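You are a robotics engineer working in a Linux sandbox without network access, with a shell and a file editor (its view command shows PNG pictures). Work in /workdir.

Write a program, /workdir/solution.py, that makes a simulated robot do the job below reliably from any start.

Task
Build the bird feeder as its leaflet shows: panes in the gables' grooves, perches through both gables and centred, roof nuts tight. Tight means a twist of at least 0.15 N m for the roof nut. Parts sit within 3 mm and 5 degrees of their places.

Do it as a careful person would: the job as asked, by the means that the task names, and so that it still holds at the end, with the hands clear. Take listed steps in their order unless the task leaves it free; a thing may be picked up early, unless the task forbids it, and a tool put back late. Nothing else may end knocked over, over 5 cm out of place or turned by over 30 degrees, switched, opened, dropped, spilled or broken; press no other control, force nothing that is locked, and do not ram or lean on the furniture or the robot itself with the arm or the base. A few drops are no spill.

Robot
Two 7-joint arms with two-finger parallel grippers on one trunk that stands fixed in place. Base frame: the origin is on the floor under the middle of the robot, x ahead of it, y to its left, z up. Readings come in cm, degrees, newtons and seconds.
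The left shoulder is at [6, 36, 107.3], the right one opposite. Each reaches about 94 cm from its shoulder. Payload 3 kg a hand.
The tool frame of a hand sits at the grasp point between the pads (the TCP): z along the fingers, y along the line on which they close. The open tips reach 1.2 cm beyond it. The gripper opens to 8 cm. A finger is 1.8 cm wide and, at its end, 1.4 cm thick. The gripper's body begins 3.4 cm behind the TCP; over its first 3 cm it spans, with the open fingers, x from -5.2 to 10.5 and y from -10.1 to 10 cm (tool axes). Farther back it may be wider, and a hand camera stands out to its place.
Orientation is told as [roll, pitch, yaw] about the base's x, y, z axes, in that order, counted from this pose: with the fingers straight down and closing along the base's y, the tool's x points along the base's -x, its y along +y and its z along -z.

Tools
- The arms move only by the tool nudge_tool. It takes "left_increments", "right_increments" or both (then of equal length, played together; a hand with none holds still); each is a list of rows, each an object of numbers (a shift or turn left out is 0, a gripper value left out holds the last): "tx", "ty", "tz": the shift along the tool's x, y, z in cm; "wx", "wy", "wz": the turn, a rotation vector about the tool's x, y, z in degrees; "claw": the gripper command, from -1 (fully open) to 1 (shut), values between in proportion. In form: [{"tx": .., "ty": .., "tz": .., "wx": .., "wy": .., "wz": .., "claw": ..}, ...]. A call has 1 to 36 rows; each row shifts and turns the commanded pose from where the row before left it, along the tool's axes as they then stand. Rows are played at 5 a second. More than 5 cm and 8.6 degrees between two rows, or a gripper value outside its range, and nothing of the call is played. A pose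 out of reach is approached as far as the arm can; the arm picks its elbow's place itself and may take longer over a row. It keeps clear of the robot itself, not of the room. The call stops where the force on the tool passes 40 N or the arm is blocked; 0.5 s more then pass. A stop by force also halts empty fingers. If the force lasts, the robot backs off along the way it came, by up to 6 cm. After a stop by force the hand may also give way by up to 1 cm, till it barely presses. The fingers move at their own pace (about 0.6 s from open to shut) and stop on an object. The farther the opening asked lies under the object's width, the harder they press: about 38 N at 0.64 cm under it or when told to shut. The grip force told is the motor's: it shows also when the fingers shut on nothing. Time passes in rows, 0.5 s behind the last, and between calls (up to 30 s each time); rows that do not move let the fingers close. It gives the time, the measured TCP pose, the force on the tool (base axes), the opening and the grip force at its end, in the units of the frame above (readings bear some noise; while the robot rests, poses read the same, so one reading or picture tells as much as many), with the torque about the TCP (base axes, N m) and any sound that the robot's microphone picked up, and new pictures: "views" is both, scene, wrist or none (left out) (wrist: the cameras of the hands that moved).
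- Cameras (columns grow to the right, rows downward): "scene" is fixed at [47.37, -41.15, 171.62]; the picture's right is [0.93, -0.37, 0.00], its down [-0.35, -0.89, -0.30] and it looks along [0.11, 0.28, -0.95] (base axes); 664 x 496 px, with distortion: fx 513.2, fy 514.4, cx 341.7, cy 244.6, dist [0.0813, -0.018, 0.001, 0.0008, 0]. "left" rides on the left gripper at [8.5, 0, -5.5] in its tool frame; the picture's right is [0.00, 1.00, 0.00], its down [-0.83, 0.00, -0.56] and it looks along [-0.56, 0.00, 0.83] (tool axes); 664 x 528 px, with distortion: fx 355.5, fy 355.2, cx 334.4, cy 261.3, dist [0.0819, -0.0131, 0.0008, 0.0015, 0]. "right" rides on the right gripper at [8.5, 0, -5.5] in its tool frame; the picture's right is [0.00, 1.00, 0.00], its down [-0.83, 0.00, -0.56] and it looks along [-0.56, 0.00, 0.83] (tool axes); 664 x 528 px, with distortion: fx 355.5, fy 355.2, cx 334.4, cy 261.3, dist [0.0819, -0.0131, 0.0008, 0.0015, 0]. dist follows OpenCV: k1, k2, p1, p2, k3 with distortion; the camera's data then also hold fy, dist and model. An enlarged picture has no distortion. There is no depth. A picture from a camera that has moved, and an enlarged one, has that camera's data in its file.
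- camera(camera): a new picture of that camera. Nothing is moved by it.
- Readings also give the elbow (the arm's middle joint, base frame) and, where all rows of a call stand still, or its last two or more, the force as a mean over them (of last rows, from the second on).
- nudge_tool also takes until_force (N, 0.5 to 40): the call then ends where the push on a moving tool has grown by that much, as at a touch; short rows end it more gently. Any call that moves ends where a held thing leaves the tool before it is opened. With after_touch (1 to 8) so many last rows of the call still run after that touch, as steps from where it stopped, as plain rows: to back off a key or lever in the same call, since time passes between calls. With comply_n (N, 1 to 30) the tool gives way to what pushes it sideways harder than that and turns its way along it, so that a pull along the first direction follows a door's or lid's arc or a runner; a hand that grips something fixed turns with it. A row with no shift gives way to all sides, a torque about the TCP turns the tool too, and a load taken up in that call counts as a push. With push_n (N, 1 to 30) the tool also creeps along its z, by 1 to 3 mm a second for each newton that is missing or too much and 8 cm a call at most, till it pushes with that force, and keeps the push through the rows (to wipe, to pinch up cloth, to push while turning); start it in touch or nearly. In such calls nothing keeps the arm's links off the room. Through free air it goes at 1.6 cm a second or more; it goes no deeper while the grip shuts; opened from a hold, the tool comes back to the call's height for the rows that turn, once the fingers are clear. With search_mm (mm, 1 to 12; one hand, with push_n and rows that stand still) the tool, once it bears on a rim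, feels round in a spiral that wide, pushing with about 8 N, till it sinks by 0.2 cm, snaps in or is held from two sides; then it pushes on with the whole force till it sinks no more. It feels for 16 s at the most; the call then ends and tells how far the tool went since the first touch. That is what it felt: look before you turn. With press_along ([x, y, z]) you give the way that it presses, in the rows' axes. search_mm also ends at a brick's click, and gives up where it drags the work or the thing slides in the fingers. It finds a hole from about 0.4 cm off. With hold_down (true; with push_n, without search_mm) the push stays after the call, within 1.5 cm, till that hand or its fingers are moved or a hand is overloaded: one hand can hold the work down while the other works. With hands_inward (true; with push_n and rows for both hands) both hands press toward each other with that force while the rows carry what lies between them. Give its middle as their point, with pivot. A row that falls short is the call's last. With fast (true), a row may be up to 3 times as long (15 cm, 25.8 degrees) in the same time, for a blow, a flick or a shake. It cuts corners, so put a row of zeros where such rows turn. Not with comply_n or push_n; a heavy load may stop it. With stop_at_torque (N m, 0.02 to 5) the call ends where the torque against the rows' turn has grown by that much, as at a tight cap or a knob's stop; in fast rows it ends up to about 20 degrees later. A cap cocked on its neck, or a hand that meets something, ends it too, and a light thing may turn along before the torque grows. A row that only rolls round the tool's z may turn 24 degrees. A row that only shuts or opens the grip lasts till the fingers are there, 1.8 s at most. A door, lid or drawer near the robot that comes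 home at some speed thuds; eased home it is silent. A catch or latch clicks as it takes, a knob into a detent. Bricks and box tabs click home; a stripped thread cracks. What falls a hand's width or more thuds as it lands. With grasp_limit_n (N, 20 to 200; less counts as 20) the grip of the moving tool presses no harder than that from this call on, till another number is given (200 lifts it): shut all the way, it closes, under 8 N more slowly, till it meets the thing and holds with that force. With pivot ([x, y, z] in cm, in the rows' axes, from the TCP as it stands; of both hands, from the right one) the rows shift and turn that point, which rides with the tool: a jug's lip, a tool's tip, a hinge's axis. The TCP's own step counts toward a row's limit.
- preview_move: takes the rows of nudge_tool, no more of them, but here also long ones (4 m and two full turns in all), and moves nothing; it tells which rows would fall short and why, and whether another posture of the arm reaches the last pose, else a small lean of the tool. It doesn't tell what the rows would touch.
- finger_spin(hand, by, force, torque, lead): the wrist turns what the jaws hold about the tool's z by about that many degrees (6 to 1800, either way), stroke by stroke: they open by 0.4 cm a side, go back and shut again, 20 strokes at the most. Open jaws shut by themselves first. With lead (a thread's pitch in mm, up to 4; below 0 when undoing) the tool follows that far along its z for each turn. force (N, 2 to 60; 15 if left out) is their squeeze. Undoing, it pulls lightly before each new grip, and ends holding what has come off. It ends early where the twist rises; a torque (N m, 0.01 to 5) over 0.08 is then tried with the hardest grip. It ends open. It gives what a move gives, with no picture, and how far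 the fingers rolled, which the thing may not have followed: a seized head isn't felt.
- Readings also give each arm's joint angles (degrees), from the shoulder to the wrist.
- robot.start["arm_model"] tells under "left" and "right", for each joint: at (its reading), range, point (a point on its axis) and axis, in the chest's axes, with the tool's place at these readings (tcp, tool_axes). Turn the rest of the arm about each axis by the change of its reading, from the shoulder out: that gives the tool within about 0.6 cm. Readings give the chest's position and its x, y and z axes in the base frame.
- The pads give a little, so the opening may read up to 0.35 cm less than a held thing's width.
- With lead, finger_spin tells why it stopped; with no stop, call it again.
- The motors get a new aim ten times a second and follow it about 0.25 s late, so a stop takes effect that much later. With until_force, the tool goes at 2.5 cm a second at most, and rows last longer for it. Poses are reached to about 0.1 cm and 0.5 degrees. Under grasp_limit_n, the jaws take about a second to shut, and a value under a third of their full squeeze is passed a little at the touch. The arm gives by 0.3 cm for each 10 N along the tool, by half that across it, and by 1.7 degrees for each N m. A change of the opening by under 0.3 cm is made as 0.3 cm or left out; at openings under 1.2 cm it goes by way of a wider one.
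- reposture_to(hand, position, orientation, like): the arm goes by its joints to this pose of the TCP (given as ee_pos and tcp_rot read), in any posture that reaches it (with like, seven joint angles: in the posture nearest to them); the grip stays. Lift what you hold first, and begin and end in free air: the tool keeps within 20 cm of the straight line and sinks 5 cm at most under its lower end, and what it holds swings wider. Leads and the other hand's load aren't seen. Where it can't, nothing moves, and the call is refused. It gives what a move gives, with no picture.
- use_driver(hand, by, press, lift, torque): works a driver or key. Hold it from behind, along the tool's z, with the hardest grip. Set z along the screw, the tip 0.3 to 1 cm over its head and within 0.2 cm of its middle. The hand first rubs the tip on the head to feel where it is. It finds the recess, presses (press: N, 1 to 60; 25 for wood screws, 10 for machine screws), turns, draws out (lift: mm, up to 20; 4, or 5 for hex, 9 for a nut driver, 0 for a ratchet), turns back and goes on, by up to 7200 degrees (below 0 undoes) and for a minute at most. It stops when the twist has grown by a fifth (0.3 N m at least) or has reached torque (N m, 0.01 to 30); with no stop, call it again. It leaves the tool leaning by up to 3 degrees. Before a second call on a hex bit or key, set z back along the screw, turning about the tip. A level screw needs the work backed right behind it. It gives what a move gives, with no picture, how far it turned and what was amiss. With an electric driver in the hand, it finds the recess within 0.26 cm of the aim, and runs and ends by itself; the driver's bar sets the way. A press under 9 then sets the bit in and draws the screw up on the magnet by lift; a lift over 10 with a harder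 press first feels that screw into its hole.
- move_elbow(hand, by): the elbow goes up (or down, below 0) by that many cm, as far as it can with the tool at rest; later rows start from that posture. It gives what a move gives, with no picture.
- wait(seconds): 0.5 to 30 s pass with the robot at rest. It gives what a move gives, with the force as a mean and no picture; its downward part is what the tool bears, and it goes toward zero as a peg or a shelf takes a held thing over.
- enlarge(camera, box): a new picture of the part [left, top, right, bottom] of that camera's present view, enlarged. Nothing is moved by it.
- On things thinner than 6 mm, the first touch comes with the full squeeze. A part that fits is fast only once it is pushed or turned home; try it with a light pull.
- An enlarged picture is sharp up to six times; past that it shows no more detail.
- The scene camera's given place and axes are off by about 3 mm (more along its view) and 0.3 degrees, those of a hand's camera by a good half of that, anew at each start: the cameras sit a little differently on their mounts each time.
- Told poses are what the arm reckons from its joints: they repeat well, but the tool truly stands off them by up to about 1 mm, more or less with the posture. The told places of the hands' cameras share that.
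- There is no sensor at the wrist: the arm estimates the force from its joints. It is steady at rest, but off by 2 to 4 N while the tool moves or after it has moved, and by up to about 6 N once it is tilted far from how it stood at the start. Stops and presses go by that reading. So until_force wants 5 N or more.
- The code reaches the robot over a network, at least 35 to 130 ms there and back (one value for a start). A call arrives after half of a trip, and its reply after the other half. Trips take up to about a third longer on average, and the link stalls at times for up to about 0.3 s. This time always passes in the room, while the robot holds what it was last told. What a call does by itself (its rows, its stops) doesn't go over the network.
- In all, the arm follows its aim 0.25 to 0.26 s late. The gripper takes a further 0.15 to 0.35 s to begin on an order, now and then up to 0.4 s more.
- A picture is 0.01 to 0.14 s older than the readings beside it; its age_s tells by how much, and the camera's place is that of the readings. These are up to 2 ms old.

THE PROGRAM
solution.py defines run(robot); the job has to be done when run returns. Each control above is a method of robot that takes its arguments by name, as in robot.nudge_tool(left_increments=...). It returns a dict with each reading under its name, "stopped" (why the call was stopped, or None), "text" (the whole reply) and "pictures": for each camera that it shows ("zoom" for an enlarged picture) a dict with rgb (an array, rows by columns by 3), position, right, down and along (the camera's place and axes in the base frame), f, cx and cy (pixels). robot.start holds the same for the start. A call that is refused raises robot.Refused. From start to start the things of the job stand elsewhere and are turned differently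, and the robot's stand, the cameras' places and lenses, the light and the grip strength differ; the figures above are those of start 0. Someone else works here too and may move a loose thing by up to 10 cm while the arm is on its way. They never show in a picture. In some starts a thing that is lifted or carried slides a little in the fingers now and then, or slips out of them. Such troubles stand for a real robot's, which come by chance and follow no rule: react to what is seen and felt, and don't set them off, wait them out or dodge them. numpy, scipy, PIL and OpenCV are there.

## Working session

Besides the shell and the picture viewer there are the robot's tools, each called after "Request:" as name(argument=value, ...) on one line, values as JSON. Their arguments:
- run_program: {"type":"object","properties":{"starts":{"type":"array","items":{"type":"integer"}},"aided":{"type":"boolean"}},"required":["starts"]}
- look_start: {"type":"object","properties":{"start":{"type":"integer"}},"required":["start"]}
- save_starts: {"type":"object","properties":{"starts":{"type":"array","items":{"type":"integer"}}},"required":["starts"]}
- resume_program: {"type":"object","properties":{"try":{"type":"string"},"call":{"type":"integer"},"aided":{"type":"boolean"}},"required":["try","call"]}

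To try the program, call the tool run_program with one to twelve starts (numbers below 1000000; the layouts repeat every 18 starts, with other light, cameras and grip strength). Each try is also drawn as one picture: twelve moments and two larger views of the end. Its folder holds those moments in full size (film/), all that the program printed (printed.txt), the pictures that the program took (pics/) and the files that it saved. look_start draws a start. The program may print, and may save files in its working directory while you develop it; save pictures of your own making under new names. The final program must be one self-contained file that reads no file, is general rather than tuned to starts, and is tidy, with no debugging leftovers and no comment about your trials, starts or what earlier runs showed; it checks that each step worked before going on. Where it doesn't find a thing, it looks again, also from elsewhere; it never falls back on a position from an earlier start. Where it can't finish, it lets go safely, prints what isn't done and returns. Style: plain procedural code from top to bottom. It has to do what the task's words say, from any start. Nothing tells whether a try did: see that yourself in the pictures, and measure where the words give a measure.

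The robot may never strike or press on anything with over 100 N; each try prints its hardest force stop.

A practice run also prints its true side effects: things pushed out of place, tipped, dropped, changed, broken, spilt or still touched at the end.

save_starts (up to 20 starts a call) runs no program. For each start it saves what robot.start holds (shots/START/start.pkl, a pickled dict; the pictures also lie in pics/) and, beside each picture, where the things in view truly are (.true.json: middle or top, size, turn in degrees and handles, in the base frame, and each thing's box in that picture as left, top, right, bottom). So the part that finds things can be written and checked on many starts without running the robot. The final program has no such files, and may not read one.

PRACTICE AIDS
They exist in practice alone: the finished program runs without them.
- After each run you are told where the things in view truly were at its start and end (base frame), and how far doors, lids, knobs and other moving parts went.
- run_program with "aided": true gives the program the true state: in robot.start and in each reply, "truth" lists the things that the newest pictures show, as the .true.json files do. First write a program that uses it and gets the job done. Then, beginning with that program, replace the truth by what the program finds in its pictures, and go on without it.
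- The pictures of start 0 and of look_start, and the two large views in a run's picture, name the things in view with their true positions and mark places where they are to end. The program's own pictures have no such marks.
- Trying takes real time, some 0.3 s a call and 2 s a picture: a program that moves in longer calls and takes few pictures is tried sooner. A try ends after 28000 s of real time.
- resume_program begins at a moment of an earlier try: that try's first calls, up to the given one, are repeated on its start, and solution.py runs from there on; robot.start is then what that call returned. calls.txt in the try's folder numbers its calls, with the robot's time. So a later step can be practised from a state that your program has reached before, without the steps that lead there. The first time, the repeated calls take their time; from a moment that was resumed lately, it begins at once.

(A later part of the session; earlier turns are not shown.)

Request:
run_program(starts=[95,96,97,98])

```text
start 95: the program ran to its end; ended at 1508 s after 403 calls; force stops 0; side effects: none; picture: runs/042_start95/film.png
truly, at the start (base frame, cm): feeder floor middle [66.8, -11.3, 82.3], turned 61.0 degrees; gable middle [75.7, 10.5, 80.6], turned -5.0 degrees; seed fence middle [57.0, 12.2, 76.2], turned -95.0 degrees; window pane middle [65.7, 11.4, 78.1], turned -95.0 degrees; perch middle [53.8, -33.0, 75.6], turned -90.0 degrees; gable middle [81.6, 9.9, 80.6], turned -5.0 degrees; seed fence middle [61.2, 11.8, 76.2], turned -95.0 degrees; window pane middle [70.3, 10.9, 78.1], turned -95.0 degrees; perch middle [58.0, -33.0, 75.6], turned -90.0 degrees; seed ramp middle [62.6, -36.1, 75.0], turned -91.0 degrees; roof middle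 [75.4, -34.7, 76.6], turned -86.0 degrees; hanger bar middle [51.1, -13.7, 76.0], turned -85.0 degrees; roof nut middle [49.5, -29.1, 74.9], turned -10.0 degrees; roof nut middle [80.2, -12.0, 74.9], turned -81.0 degrees; dowel rest middle [55.9, -33.0, 74.8], turned -90.0 degrees; board rack middle [69.3, 11.0, 75.5], turned -95.0 degrees
truly, at the end (base frame, cm): feeder floor middle [68.0, -14.5, 82.3], turned 40.0 degrees; gable middle [67.0, 1.1, 80.6], turned 43.0 degrees; seed fence middle [71.0, -18.0, 76.4], turned -140.0 degrees; window pane middle [59.5, -5.5, 78.1], turned -47.0 degrees; perch middle [53.8, -33.0, 75.6], turned -90.0 degrees; gable middle [71.5, 5.1, 80.6], turned 42.0 degrees; seed fence middle [55.2, -10.0, 75.6], turned -48.0 degrees; window pane middle [63.0, -2.6, 78.1], turned -48.0 degrees; perch middle [58.0, -33.0, 75.6], turned -90.0 degrees; seed ramp middle [68.0, -14.4, 77.0], turned 40.0 degrees; roof middle [75.4, -34.7, 76.6], turned -86.0 degrees; hanger bar middle [63.8, -33.9, 76.0], turned -90.0 degrees; roof nut middle [49.5, -29.1, 74.9], turned -10.0 degrees; roof nut middle [54.0, 11.0, 74.9], turned -36.0 degrees; apricot jam jar middle [58.5, -53.0, 77.3], turned -86.0 degrees; strawberry jam jar middle [58.5, -61.7, 77.3], turned -96.0 degrees
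[60s c15] ! DROP floor row 3 of 13 at [61.31, -11.14, 90.74]
[115s c31] FIND floor [ 66.82 -11.28] -> (array([65.74, -9.75]), 38)
[273s c83]   ! stopped in row 25 (right hand): the held thing left the tool;   ([61.38, -8.12, 93.37], 2.33, 'ramp')
[320s c98] FIND ramp [ 62.7  -36.13] -> (array([ 53.53, -11.75]), -83)
[510s c156] ! DROP bar row 2 of 21 at [50.89, -13.74, 88.58]
[563s c173] FIND bar [ 50.98 -13.73] -> (array([ 50.91, -13.77]), 92)
[733s c241] ! DROP fence 2 row 6 of 27 at [61.6, 8.67, 88.54]
[775s c256] FIND fence 2 [61.27 11.76] -> (array([61.19, 11.07]), -95)
[831s c262] ! dragged True fence 2 [ 0.  11.5  0. ]
the fence had to be drawn out first; trying again
[846s c269] FIND rack [69.44 11.03] -> (array([67.74, 18.01]), -25)
[878s c276] FIND fence 2 [61.19 22.57] -> (array([57.43, 22.76]), 65)
[930s c281] ! dragged True fence 2 [ -6.75 -11.69   0.  ]
the fence had to be drawn out first; trying again
[938s c286] FIND rack [67.8  18.03] -> (array([63.45, 11.96]), -4)
[974s c294] FIND fence 2 [50.68 11.07] -> (array([52.02, 12.31]), 86)
[1028s c300] ! dragged True fence 2 [ -2.34 -13.29   0.  ]
the fence had to be drawn out first; trying again
[1036s c305] FIND rack [63.52 11.91] -> (array([61.33,  4.75]), 18)
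[1074s c313] FIND fence 2 [49.68 -0.99] -> (array([50.96,  0.64]), 108)
[1118s c317] ! dragged True fence 2 [-0.78  4.43  0.  ]
the fence had to be drawn out first; trying again
[1131s c323] FIND rack [61.49  4.73] -> (array([60.81,  7.18]), 10)
[1169s c331] FIND fence 2 [50.17  5.07] -> (array([49.71,  4.92]), 99)
[1223s c337] ! dragged True fence 2 [  2.08 -11.82   0.  ]
the fence had to be drawn out first; trying again
[1230s c342] FIND rack [60.95  7.25] -> (array([61.05,  1.66]), 28)
[1230s c342] FIND floor [63.34 -9.06] -> (array([ 64.79, -11.3 ]), 18)
[1274s c350] FIND fence 2 [51.79 -6.89] -> (array([54.03, -2.73]), -62)
[1399s c380] ! dragged True fence 2 [-1.37  3.76  0.  ]
the fence had to be drawn out first; trying again
[1445s c395] FIND fence 2 [52.67  1.03] -> (array([52.38,  0.56]), -68)
[1501s c401] ! dragged True fence 2 [  4.62 -12.69   0.  ]
Not done: fence 2, gable 1, gable 2, pane 1, pane 2, perch 1, perch 2, roof, bar, nut 1, nut 2, nut 1, perch 1, perch 2
cpu 1049 end [1508s c403]

start 96: the program ran to its end; ended at 1493 s after 493 calls; force stops 0; side effects: none; picture: runs/042_start96/film.png
truly, at the start (base frame, cm): feeder floor middle [72.7, -13.3, 82.3], turned -89.0 degrees; gable middle [73.1, 7.1, 80.6], turned -11.0 degrees; seed fence middle [54.7, 10.5, 76.2], turned -101.0 degrees; window pane middle [63.2, 8.9, 78.1], turned -101.0 degrees; perch middle [51.1, -35.7, 75.6], turned -88.0 degrees; gable middle [79.0, 6.0, 80.6], turned -11.0 degrees; seed fence middle [58.8, 9.8, 76.2], turned -101.0 degrees; window pane middle [67.8, 8.1, 78.1], turned -101.0 degrees; perch middle [55.3, -35.6, 75.6], turned -88.0 degrees; seed ramp middle [62.9, -40.4, 75.0], turned -85.0 degrees; roof middle [75.4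, -41.7, 76.6], turned -87.0 degrees; hanger bar middle [53.0, -16.7, 76.0], turned -107.0 degrees; roof nut middle [82.7, -14.9, 74.9], turned 91.0 degrees; roof nut middle [71.7, -26.0, 74.9], turned 24.0 degrees; dowel rest middle [53.2, -35.6, 74.8], turned -88.0 degrees; board rack middle [66.8, 8.3, 75.5], turned -101.0 degrees
truly, at the end (base frame, cm): feeder floor middle [58.0, -14.0, 82.3], turned 0.0 degrees; gable middle [64.7, -14.1, 80.8], turned 0.0 degrees; seed fence middle [57.9, -9.4, 76.4], turned -180.0 degrees; window pane middle [63.3, 9.2, 78.1], turned -101.0 degrees; perch middle [51.1, -35.7, 75.6], turned -88.0 degrees; gable middle [51.2, -14.1, 80.8], turned 180.0 degrees; seed fence middle [57.9, -18.7, 76.4], turned 180.0 degrees; window pane middle [67.7, 8.1, 78.1], turned -101.0 degrees; perch middle [55.3, -35.6, 75.6], turned -88.0 degrees; seed ramp middle [57.9, -14.1, 77.0], turned 0.0 degrees; roof middle [75.4, -41.7, 76.6], turned -87.0 degrees; hanger bar middle [70.0, 18.0, 76.0], turned 0.0 degrees; roof nut middle [62.1, -28.0, 74.9], turned 104.0 degrees; roof nut middle [74.0, -19.7, 75.1], turned -8.0 degrees; board rack middle [66.8, 8.3, 75.5], turned -101.0 degrees; feeder leaflet middle [95.9, -17.0, 87.3], turned -90.0 degrees
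[4s c4] FIND bar None -> None
[235s c77] ! DROP ramp row 5 of 27 at [62.81, -38.97, 93.39]
[276s c91] FIND ramp [ 62.93 -40.47] -> (array([ 62.82, -40.56]), -83)
[421s c144] ! DROP nut 2 row 4 of 12 at [75.73, -12.37, 78.16]
[463s c159] FIND nut 2 [ 71.73 -26.02] -> None
[491s c167] FIND nut 2 [ 71.73 -26.02] -> None
[510s c172] FIND nut 2 [ 71.73 -26.02] -> None
[539s c181] ! DROP fence 1 row 11 of 26 at [56.99, -3.16, 88.53]
[584s c196] FIND fence 1 [54.7  10.48] -> (array([57.11, -0.54]), 32)
[619s c204] FIND nut 2 None -> None
[652s c214] FIND nut 2 None -> None
[693s c227] FIND nut 2 None -> None
[820s c271] FIND nut 2 None -> None
[853s c281] FIND nut 2 None -> None
[870s c286] FIND nut 2 None -> None
[965s c322] FIND nut 2 None -> None
[989s c330] FIND nut 2 None -> None
[1054s c351] FIND nut 2 None -> None
[1139s c381] FIND nut 2 None -> None
[1201s c399] FIND nut 2 None -> None
[1244s c412] FIND nut 2 None -> None
[1339s c443] FIND nut 2 None -> None
[1374s c453] FIND nut 2 None -> None
[1415s c466] FIND nut 2 None -> None
[1449s c478] ! DROP pane 1 row 4 of 28 at [63.16, 8.9, 97.65]
[1493s c493] FIND pane 1 [63.25  8.9 ] -> (array([63.26,  9.17]), -101)
EXC ['run:2046', 'run:1945', 'assemble:1932', 'do:1898', 'survey:1141', 'find:1120', 'find_tumbled:1092', '_best_after:2081'] IndexError('list index out of range')
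cpu 440 end [1493s c493]

start 97: the program ran to its end; ended at 3911 s after 1468 calls; force stops 1, the hardest at 40 N; side effects: bf perch0 on the floor; picture: runs/042_start97/film.png
truly, at the start (base frame, cm): feeder floor middle [70.8, -14.4, 82.3], turned -29.0 degrees; gable middle [74.7, 5.3, 80.6], turned -3.0 degrees; seed fence middle [56.1, 6.3, 76.2], turned -93.0 degrees; window pane middle [64.8, 5.8, 78.1], turned -93.0 degrees; perch middle [53.9, -37.8, 75.6], turned -90.0 degrees; gable middle [80.7, 5.0, 80.6], turned -3.0 degrees; seed fence middle [60.3, 6.1, 76.2], turned -93.0 degrees; window pane middle [69.3, 5.6, 78.1], turned -93.0 degrees; perch middle [58.1, -37.8, 75.6], turned -90.0 degrees; seed ramp middle [63.8, -35.6, 75.0], turned -91.0 degrees; roof middle [76.8, -39.2, 76.6], turned -91.0 degrees; hanger bar middle [53.8, -19.3, 76.0], turned -108.0 degrees; roof nut middle [64.7, 16.1, 74.9], turned -31.0 degrees; roof nut middle [49.6, -34.8, 74.9], turned -21.0 degrees; dowel rest middle [56.0, -37.8, 74.8], turned -90.0 degrees; apricot jam jar middle [58.5, -58.0, 77.3], turned -86.0 degrees
truly, at the end (base frame, cm): feeder floor middle [64.1, -1.0, 84.3], turned 114.0 degrees; gable middle [65.1, 0.0, 77.4], turned 114.0 degrees; seed fence middle [65.8, 3.0, 83.5], turned -157.0 degrees; window pane middle [64.1, 1.5, 84.5], turned -65.0 degrees; perch middle [44.7, -33.8, 0.5], turned 60.0 degrees; gable middle [66.0, -1.9, 90.9], turned -66.0 degrees; seed fence middle [66.8, -6.0, 82.6], turned 25.0 degrees; window pane middle [64.3, -3.6, 83.7], turned -65.0 degrees; perch middle [69.4, 6.3, 83.9], turned 76.0 degrees; roof middle [60.3, -1.1, 84.5], turned 115.0 degrees; hanger bar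 middle [55.7, -1.2, 84.8], turned 115.0 degrees; roof nut middle [56.2, -1.9, 89.1], turned 91.0 degrees; roof nut middle [55.6, -0.6, 80.4], turned 92.0 degrees; apricot jam jar middle [58.5, -58.0, 77.3], turned -86.0 degrees; strawberry jam jar middle [58.5, -66.7, 77.3], turned -96.0 degrees; jam lid middle [55.0, -74.0, 74.7], turned -50.0 degrees
f 28 at [58.21, -29.47, 86.41]
[1416s c484] FIND perch 2 [ 58.14 -37.83] -> (array([ 58.11, -37.9 ]), 90)
[1578s c543] ! DROP roof row 13 of 30 at [68.38, -28.33, 97.27]
[1628s c558] FIND roof [ 76.8  -39.16] -> (array([ 72.24, -31.16]), -58)
[2087s c823]   tight .------T-.-S----T-.------T-T-T- 23.8
[2415s c1060]   tight .------T-.------T-.------.------T-.-----D8 23.8
[2493s c1114]   tight T-.------.----D10 23.8
the perch is 2 mm and 0 degrees off its place; trying again
the perch is 10 mm and 0 degrees off its place; trying again
the perch is not seen in its seat; trying again
[2715s c1183] FIND perch 2 [ 56.81 -21.37] -> (array([ 51.5 , -19.65]), -18)
[2772s c1192]   ! stopped in row 24 (right hand): the held thing left the tool;   ([68.1, -2.34, 96.04], 0.0, 'perch 2')
[2787s c1199] FIND floor [ 58.8  -15.27] -> None
[2859s c1215] FIND perch 2 [ 51.45 -19.64] -> None
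[2872s c1217] FIND floor [ 58.8  -15.27] -> None
[2963s c1241] FIND perch 2 [ 51.45 -19.64] -> None
[2984s c1246] FIND floor [ 58.8  -15.27] -> None
[3047s c1262] FIND perch 2 [ 51.45 -19.64] -> None
the floor is not to be found; trying again
[3071s c1268] FIND floor [ 58.8  -15.27] -> None
[3107s c1276] FIND perch 2 [ 51.45 -19.64] -> None
[3122s c1278] FIND floor [ 58.8  -15.27] -> None
[3184s c1294] FIND perch 2 [ 51.45 -19.64] -> None
[3207s c1299] FIND floor [ 58.8  -15.27] -> None
[3243s c1307] FIND perch 2 [ 51.45 -19.64] -> None
the floor is not to be found; trying again
[3262s c1312] FIND floor [ 58.8  -15.27] -> None
[3304s c1320] FIND perch 2 [ 51.45 -19.64] -> None
[3319s c1323] FIND floor [ 58.8  -15.27] -> None
[3375s c1339] FIND perch 2 [ 51.45 -19.64] -> None
[3395s c1344] FIND floor [ 58.8  -15.27] -> None
[3487s c1368] FIND perch 2 [ 51.45 -19.64] -> None
the floor is not to be found; trying again
[3510s c1374] FIND floor [ 58.8  -15.27] -> None
[3550s c1382] FIND perch 2 [ 51.45 -19.64] -> None
[3564s c1384] FIND floor [ 58.8  -15.27] -> None
[3624s c1400] FIND perch 2 [ 51.45 -19.64] -> None
[3648s c1406] FIND floor [ 58.8  -15.27] -> None
[3681s c1414] FIND perch 2 [ 51.45 -19.64] -> None
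the floor is not to be found; trying again
[3702s c1419] FIND floor [ 58.8  -15.27] -> None
[3738s c1427] FIND perch 2 [ 51.45 -19.64] -> None
[3754s c1430] FIND floor [ 58.8  -15.27] -> None
[3812s c1446] FIND perch 2 [ 51.45 -19.64] -> None
[3834s c1451] FIND floor [ 58.8  -15.27] -> None
[3896s c1467] FIND perch 2 [ 51.45 -19.64] -> None
Not done: perch 2
cpu 1314 end [3911s c1468]

start 98: the program ran to its end; ended at 2088 s after 873 calls; force stops 0; side effects: none; picture: runs/042_start98/film.png
truly, at the start (base frame, cm): feeder floor middle [72.9, -8.3, 82.3], turned 91.0 degrees; gable middle [73.5, 10.9, 80.6], turned 1.0 degrees; seed fence middle [54.8, 10.4, 76.2], turned -89.0 degrees; window pane middle [63.5, 10.7, 78.1], turned -89.0 degrees; perch middle [51.9, -40.4, 75.6], turned -93.0 degrees; gable middle [79.5, 11.1, 80.6], turned 1.0 degrees; seed fence middle [59.0, 10.5, 76.2], turned -89.0 degrees; window pane middle [68.1, 10.8, 78.1], turned -89.0 degrees; perch middle [56.1, -40.6, 75.6], turned -93.0 degrees; seed ramp middle [64.0, -37.0, 75.0], turned -90.0 degrees; roof middle [74.9, -39.2, 76.6], turned -89.0 degrees; hanger bar middle [55.7, -19.5, 76.0], turned 64.0 degrees; roof nut middle [62.8, -4.1, 74.9], turned -151.0 degrees; roof nut middle [78.1, -22.7, 74.9], turned 28.0 degrees; dowel rest middle [54.0, -40.5, 74.8], turned -93.0 degrees; board rack middle [67.1, 10.8, 75.5], turned -89.0 degrees
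truly, at the end (base frame, cm): feeder floor middle [58.0, -14.3, 82.3], turned 151.0 degrees; gable middle [63.9, -17.6, 80.8], turned -29.0 degrees; seed fence middle [55.7, -18.3, 76.4], turned 151.0 degrees; window pane middle [59.2, -12.0, 81.9], turned -29.0 degrees; perch middle [61.2, -8.7, 77.7], turned -30.0 degrees; gable middle [52.1, -11.0, 80.8], turned 151.0 degrees; seed fence middle [60.2, -10.2, 76.4], turned 151.0 degrees; window pane middle [56.7, -16.5, 81.9], turned 151.0 degrees; perch middle [54.9, -19.8, 77.7], turned -29.0 degrees; seed ramp middle [58.1, -14.3, 77.0], turned -29.0 degrees; roof middle [58.1, -14.2, 86.1], turned -29.0 degrees; hanger bar middle [58.0, -14.3, 90.8], turned -29.0 degrees; roof nut middle [61.9, -16.4, 90.5], turned 40.0 degrees; roof nut middle [54.2, -12.1, 90.5], turned 10.0 degrees; apricot jam jar middle [58.5, -58.0, 77.3], turned -86.0 degrees; strawberry jam jar middle [58.5, -66.7, 77.3], turned -96.0 degrees
[8s c5] FIND nut 2 None -> None
[297s c103] ! DROP nut 2 row 18 of 30 at [61.92, -27.98, 93.14]
[338s c118] FIND nut 2 [62.89 -4.13] -> (array([ 61.95, -28.01]), 121)
[436s c155] ! DROP fence 2 row 13 of 30 at [58.29, -2.47, 91.11]
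[483s c170] FIND fence 2 [58.93 10.57] -> (array([58.49, -0.15]), 43)
[708s c256] ! DROP pane 1 row 14 of 30 at [60.25, -5.01, 98.32]
[756s c271] FIND pane 1 [63.44 10.69] -> (array([61.18,  0.27]), -160)
[1247s c452] ! DROP roof row 5 of 29 at [74.95, -39.09, 97.33]
[1293s c466] FIND roof [ 74.93 -39.18] -> (array([ 75.57, -39.32]), 91)
[1657s c644]   tight .---D10 35.9
[1691s c657]   ! touch [62.22, -28.15, 79.31] F [-0.2, -1.3, 0.1] M [-0.03, 0.25, -0.02] [array([ 0.12, -0.31, -3.39])]
the hand met something on its way to the nut; trying again
[1717s c669]   ! touch [62.24, -28.0, 79.27] F [-0.6, -1.5, 0.2] M [0.07, 0.09, 0.1] [array([-0.02, -0.32, -3.35])]
the hand met something on its way to the nut; trying again
[1957s c826]   tight .------.----D9 35.9
[2008s c851]   tight .--D9 35.9
cpu 444 end [2088s c873]
```

```bash
cd /workdir; ls; wc -l p/*.py; ls runs | tail -20
```

```text
core.py
e.py
e1.py
ed.py
geo.py
geo2.py
lay.py
meas.py
mk.py
mont.py
o2.txt
off.py
p
pics
runs
shots
shots.py
solution.py
src
start0
t1.py
t10.py
t11.py
t12.py
t13.py
t14.py
t15.py
t16.py
t17.py
t18.py
t19.py
t2.py
t20.py
t21.py
t22.py
t23.py
t24.py
t3.py
t4.py
t5.py
t6.py
t7.py
t8.py
t9.py
t_find.py
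v.jpg
x1.py
x2.py
x3.py
x4.py
x5.py
x6.py
xd.py
xh.py
xr.py
xs.py
   311 p/10_geometry.py
   372 p/20_vision.py
   242 p/30_motion.py
  1024 p/40_job.py
   143 p/tail.py
  2092 total
032_start72
033_start72
034_start72
035_start88
036_start88
037_start88
038_start88
039_start90
039_start91
039_start92
039_start93
040_start90
040_start92
040_start93
040_start94
041_start94
042_start95
042_start96
042_start97
042_start98
```

```bash
cd /workdir; cat p/10_geometry.py
```

```text
"""Builds the bird feeder of the leaflet.

Things are found by fitting their edges to the pictures of the hand cameras. One hand carries a part to
just before its seat, the other hand's camera measures it against the feeder, and it is slid home under a
force limit and checked. Lengths are in cm, angles in degrees, poses are 4 x 4 matrices in the base frame.
"""
import contextlib
import itertools

import cv2
import numpy as np
from scipy.spatial import ConvexHull
from scipy.spatial.transform import Rotation

TABLE = 74.0
HANDS = ('left', 'right')
OTHER = {'left': 'right', 'right': 'left'}
SIDE = {'left': 1, 'right': -1}
RANDOM = np.random.default_rng(0)

STATE = {}      # the robot, its newest readings and what is known of the table
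MOUNT = {}      # hand: correction of its camera's pose
TINT = {}       # hand: the table's colour in its camera
BEFORE = {}     # place of an overview: its picture from when all things were last found
WORLD = {}      # thing: pose
HELD = {}       # hand: (thing, its pose in the tool frame)
LOST = {}       # part that slipped from the fingers, or was disturbed: where it was at that moment
MISSED = {}     # part: the poses of the tool at which it could not be gripped
GAPS = {}       # hand: the least and the greatest opening at which it holds what it should
SEATED = {}     # part: its pose in the frame of the feeder's floor
STORED = {}     # part that rides on a thing but is not seated: (that thing, its pose in that thing's frame)


class Trouble(Exception):
    """A step that did not work."""


# ---------------------------------------------------------------- geometry

def frame(at=(0, 0, 0), turn=(0, 0, 0)):
    """The pose with this position and rotation vector; both may be arrays of many."""
    pose = np.tile(np.eye(4), np.broadcast_shapes(np.shape(at), np.shape(turn))[:-1] + (1, 1))
    pose[..., :3, :3] = Rotation.from_rotvec(np.radians(turn)).as_matrix()
    pose[..., :3, 3] = at
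    return pose


def inv(pose):
    return np.linalg.inv(pose)


def carry(pose, points):
    return points @ np.swapaxes(pose[..., :3, :3], -1, -2) + pose[..., None, :3, 3]


def unit(vectors):
    return vectors / (np.linalg.norm(vectors, axis=-1, keepdims=True) + 1e-12)


def rotation_of(pose):
    return np.degrees(Rotation.from_matrix(pose[:3, :3]).as_rotvec())


def yaw_of(pose):
    return np.degrees(np.arctan2(pose[1, 0], pose[0, 0]))


def wrap(angle):
    return (angle + 180) % 360 - 180


def shifted(pose, by):
    return frame(by) @ pose


def raised(pose, by):
    return shifted(pose, (0, 0, by))


def apart(a, b):
    """Distance and angle between two poses."""
    return np.linalg.norm(a[:3, 3] - b[:3, 3]), np.linalg.norm(rotation_of(inv(a) @ b))


DOWN = frame(turn=(0, 180, 0))      # fingers straight down
HALF_TURN = frame(turn=(0, 0, 180))


# ---------------------------------------------------------------- shapes
# An edge sample is a row of: point, direction, and the signed radius by which a round thing's outline
# stands off its axis. A solid is the list of corners of a convex piece.

def line(a, b, radius=0.0, end_radius=None):
    a, b = np.array(a, float), np.array(b, float)
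    count = max(3, int(np.linalg.norm(b - a) / 0.35))
    part = (np.arange(count)[:, None] + 1) / (count + 1)
    radii = radius + part * (0 if end_radius is None else end_radius - radius)
    return np.hstack([a + (b - a) * part, np.tile(unit(b - a), (count, 1)), radii])


def outline(corners):
    return np.vstack([line(a, b) for a, b in zip(corners, corners[1:] + corners[:1])])


def oblong(x0, x1, y0, y1, z):
    return outline([(x0, y0, z), (x1, y0, z), (x1, y1, z), (x0, y1, z)])


def ring(centre, axis, radius, count=20):
    angle = np.linspace(0, 2 * np.pi, count, endpoint=False)[:, None]
    u, v = np.eye(3)[(axis + 1) % 3], np.eye(3)[(axis + 2) % 3]
    return np.hstack([centre + radius * (np.cos(angle) * u + np.sin(angle) * v),
                      np.cos(angle) * v - np.sin(angle) * u, 0 * angle])


def round_sides(a, b, radius, end_radius=None):
    end_radius = radius if end_radius is None else end_radius
    return np.vstack([line(a, b, radius, end_radius), line(a, b, -radius, -end_radius)])


def cylinder(a, b, radius):
    axis = int(np.argmax(np.abs(np.subtract(b, a))))
    return np.vstack([ring(a, axis, radius, 10)[:, :3], ring(b, axis, radius, 10)[:, :3]])


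def prism(profile, axis, half):
    """The corners of a profile that is drawn out along an axis, one face after the other."""
    return np.array([np.insert(np.array(p, float), axis, end) for end in (-half, half) for p in profile])


def block(x0, x1, y0, y1, z0, z1):
    return prism([(y0, z0), (y1, z0), (y1, z1), (y0, z1)], 0, (x1 - x0) / 2) + ((x0 + x1) / 2, 0, 0)


def prism_edges(corners):
    near, far = (list(face) for face in np.split(corners, 2))
    return np.vstack([outline(near), outline(far)] + [line(a, b) for a, b in zip(near, far)])


def mirrored(half):
    return half + [(-a, b) for a, b in half[::-1]]


def surface(corners, step=0.6):
    """Points all over a convex solid."""
    points = []
    for a, b, c in corners[ConvexHull(corners).simplices]:
        count = int(max(np.linalg.norm(b - a), np.linalg.norm(c - a), np.linalg.norm(c - b)) / step * 2) + 1
        i, j = np.triu_indices(count + 1)
        points.append(a + np.outer(i, b - a) / count + np.outer(count - j, c - a) / count)
    points = np.vstack(points)
    return np.vstack([corners, points[np.unique(np.round(points / step), axis=0, return_index=True)[1]]])


def faces(corners):
    """The planes that bound a convex solid."""
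    return np.unique(np.round(ConvexHull(corners).equations, 5), axis=0)


def shape(edges, solids):
    corners = np.vstack(solids)
    return {'edges': np.vstack(edges), 'corners': corners, 'middle': (corners.min(axis=0) + corners.max(axis=0)) / 2,
            'faces': [faces(s) for s in solids], 'hull': faces(corners),
            'cloud': np.vstack([surface(s) for s in solids])}


def floor_shape():
    solids = [block(-8.5, 8.5, -5.7, 5.7, 0, 2)]
    edges = [prism_edges(solids[0])]
    for s in (-1, 1):
        edges += [oblong(6.15 * s, 7.45 * s, -4.05, 4.05, 2), oblong(-5.55, 5.55, 4.25 * s, 4.95 * s, 2),
                  round_sides((ROD_X * s, 0, 2), (ROD_X * s, 0, ROD_TOP - 0.1), 0.3),
                  ring((ROD_X * s, 0, ROD_TOP), 2, 0.2, 10)]
        solids.append(cylinder((ROD_X * s, 0, 2), (ROD_X * s, 0, ROD_TOP - 0.1), 0.29))
    return shape(edges, solids)


def ramp_shape():
    solid = prism(mirrored([(1.7, 0), (1.7, 1), (0.6, 2)]), 0, 6)
    return shape([prism_edges(solid)] + [ring((x, 0, 2), 2, 0.38) for x in (-ROD_X, ROD_X)], [solid])


def fence_shape():
    solid = block(-5.5, 5.5, -0.3, 0.3, 0.08, 3.2)
    return shape([prism_edges(solid)], [solid])


def gable_shape():
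    ear = [(5.2, 1.1), (7, 1.5), (7.5, 2.1), (7.5, 3.7), (7, 4.3), (5.2, 4.7)]
    edges = [prism_edges(prism(mirrored([(4, 0.08), (4, 1.1)] + ear + [(5.2, 9.55), (0.8, 11.9)]), 1, 0.6))]
    solids = [prism(mirrored([(5.2, 1.1), (5.2, 9.55), (0.8, 11.9)]), 1, 0.6), block(-4, 4, -0.6, 0.6, 0.08, 1.1)]
    for s in (-1, 1):
        solids.append(prism([(s * x, z) for x, z in ear], 1, 0.6))
        edges += [ring((6.4 * s, y, 2.9), 1, 0.53) for y in (-0.6, 0.6)]
        edges += [line((x * s, 0.6, 3.5), (x * s, 0.6, 10)) for x in (2.4, 2.8)]
    return shape(edges, solids)


def pane_shape():
    solid = prism(mirrored([(6.4, 0), (6.6, 0.28), (6.6, 7)]), 1, 0.15)
    stripes = [line((-5.8, y, z), (5.8, y, z))[::2] for y in (-0.16, 0.16) for z in (5.9, 6.23)]
    return shape([prism_edges(solid)] + stripes, [solid])


def perch_shape():
    edges = [round_sides((-9, 0, 0), (9, 0, 0), 0.45)]
    solid = [cylinder((-9, 0, 0), (9, 0, 0), 0.44), cylinder((-9.5, 0, 0), (9.5, 0, 0), 0.29)]
    for s in (-1, 1):
        edges += [round_sides((9 * s, 0, 0), (9.5 * s, 0, 0), 0.45, 0.3), ring((9.5 * s, 0, 0), 0, 0.3)]
    return shape(edges, [np.vstack(solid)])


def roof_shape():
    half = [(0.9, 3.17), (7.06, 0), (7.38, 0.48), (0.9, 3.96), (0.9, 5.2)]
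    solids = [block(-9.5, 9.5, -0.9, 0.9, 3.17, 5.2)]
    solids += [prism([(s * y, z) for y, z in half[:4]], 0, 9.5) for s in (-1, 1)]
    holes = [ring((x, 0, 5.2), 2, 0.38) for x in (-ROD_X, ROD_X)]
    return shape([prism_edges(prism(mirrored(half), 0, 9.5))] + holes, solids)


def bar_shape():
    solids = [block(-5.5, 5.5, -0.8, 0.8, 0, 0.8), cylinder((-1.1, 0, 3.7), (1.1, 0, 3.7), 0.3)]
    edges = [prism_edges(solids[0])]
    for s in (-1, 1):
        edges += [ring((ROD_X * s, 0, 0.8), 2, 0.39), round_sides((1.1 * s, 0, 0.9), (1.1 * s, 0, 2.8), 0.3)]
        solids.append(cylinder((1.1 * s, 0, 0.8), (1.1 * s, 0, 3.7), 0.29))
    return shape(edges, solids)


def nut_shape():
    edges = [ring((0, 0, 1.9), 2, 1.05, 48), ring((0, 0, 1.9), 2, 0.335), ring((0, 0, 0.6), 2, 1.1, 24),
             ring((0, 0, 0), 2, 0.73), round_sides((0, 0, 0.6), (0, 0, 1.8), 1.1),
             round_sides((0, 0, 0), (0, 0, 0.6), 0.73)]
    return shape(edges, [cylinder((0, 0, 0.6), (0, 0, 1.9), 1.08), cylinder((0, 0, 0), (0, 0, 0.6), 0.72)])


def rack_shape():
    solids = [block(-13.95, 13.95, -6, 6, 0, 0.6)]
    edges = [prism_edges(solids[0])]
    for (name, x), s in itertools.product(RACK_SLOTS.items(), (-1, 1)):
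        half, top = {'fence': (0.37, 1.7), 'pane': (0.2, 3.1), 'gable': (0.68, 1.7)}[name.split()[0]]
        solids.append(block(x + s * half, x + s * (half + 0.55), -3.52, 3.52, 0.6, top))
        edges.append(oblong(x + s * half, x + s * (half + 0.55), -3.52, 3.52, top)[::2])
    return shape(edges, solids)


def rest_shape():
    solids = [block(x - 0.6, x + 0.6, y0, y1, 0, 1.7) for x in (-6, 6)
              for y0, y1 in ((-3.4, -2.6), (-1.6, 1.6), (2.6, 3.4))] + [block(-5.4, 5.4, -0.6, 0.6, 0, 0.5)]
    return shape([prism_edges(s) for s in solids], solids)


ROD_X, ROD_TOP = 4.4, 16.57
RACK_SLOTS = {'fence 1': -12.42, 'fence 2': -8.22, 'pane 1': -3.71, 'pane 2': 0.92, 'gable 1': 6.36, 'gable 2': 12.3}
SHAPES = {'floor': floor_shape(), 'ramp': ramp_shape(), 'fence': fence_shape(), 'gable': gable_shape(),
          'pane': pane_shape(), 'perch': perch_shape(), 'roof': roof_shape(), 'bar': bar_shape(),
          'nut': nut_shape(), 'rack': rack_shape(), 'rest': rest_shape()}


def kind_of(name):
    return name.split()[0]


def shape_of(name):
    return SHAPES[kind_of(name)]


def middle_of(name, pose):
    """A level frame at the middle of a thing."""
    return frame(carry(pose, shape_of(name)['middle'][None])[..., 0, :])


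def lowest(name, pose):
    return carry(pose, shape_of(name)['corners'])[..., 2].min(axis=-1) - TABLE


def at_rest(name, pose):
    """The pose with a round part turned to keep its y level, and laid on the table exactly if it nearly lies there."""
    axis = {'perch': 0, 'nut': 2}.get(kind_of(name))
    if axis is not None and abs(pose[2, axis]) < 0.97:
        spin = np.arctan2(-pose[2, 1], pose[2, 2]) if axis == 0 else np.arctan2(pose[2, 1], pose[2, 0])
        pose = pose @ frame(turn=np.degrees(spin) * np.eye(3)[axis])
    down = min(shape_of(name)['hull'][:, :3] @ pose[:3, :3].T, key=lambda normal: normal[2])
    pivot = middle_of(name, pose)
    level = pivot @ frame(turn=np.degrees(np.cross(down, (0, 0, -1)))) @ inv(pivot) @ pose
    near = apart(pose, level)[1] < (8 if kind_of(name) == 'nut' else 1.8) and abs(lowest(name, level)) < 0.25
    return raised(level, -lowest(name, level)) if near else pose


def hand_boxes(opening):
    """The hand as boxes (x0, x1, y0, y1, z0, z1) in the tool frame: fingers, body, wrist, then the camera."""
    y = opening / 2
    return np.array([(-0.9, 0.9, y, y + 1.45, -0.9, 1.2), (-0.9, 0.9, -y - 1.45, -y, -0.9, 1.2),
                     (-1.1, 1.1, y + 0.5, y + 2.7, -3.4, -0.9), (-1.1, 1.1, -y - 2.7, -y - 0.5, -3.4, -0.9),
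                     (-1.8, 1.8, -9.75, 9.75, -3.9, -3.4), (-1.9, 1.9, -10.3, 10.3, -5.5, -3.9),
                     (-2.3, 2.3, -10.3, 10.3, -7.5, -5.5), (-3.2, 3.2, -10.3, 10.3, -15, -7.5),
                     (-4.5, 4.5, -3.2, 3.2, -24, -10.3), (-5.2, -2.9, -1.6, 1.6, -8.2, -4.6),
                     (3, 7.6, -0.5, 0.5, -9.5, -6.6), (7.5, 10.7, -1.2, 1.2, -8.4, -5)])


ARM_RADIUS = 6.5
CAMERA_AT = np.array([8.5, 0, -5.5])
CAMERA_TILT = 34.2


def hand_points(opening, step):
    return np.vstack([surface(block(*box), step) for box in hand_boxes(opening)])


HAND_POINTS = np.vstack([hand_points(1, 1.4), hand_points(8, 1.4)])
```

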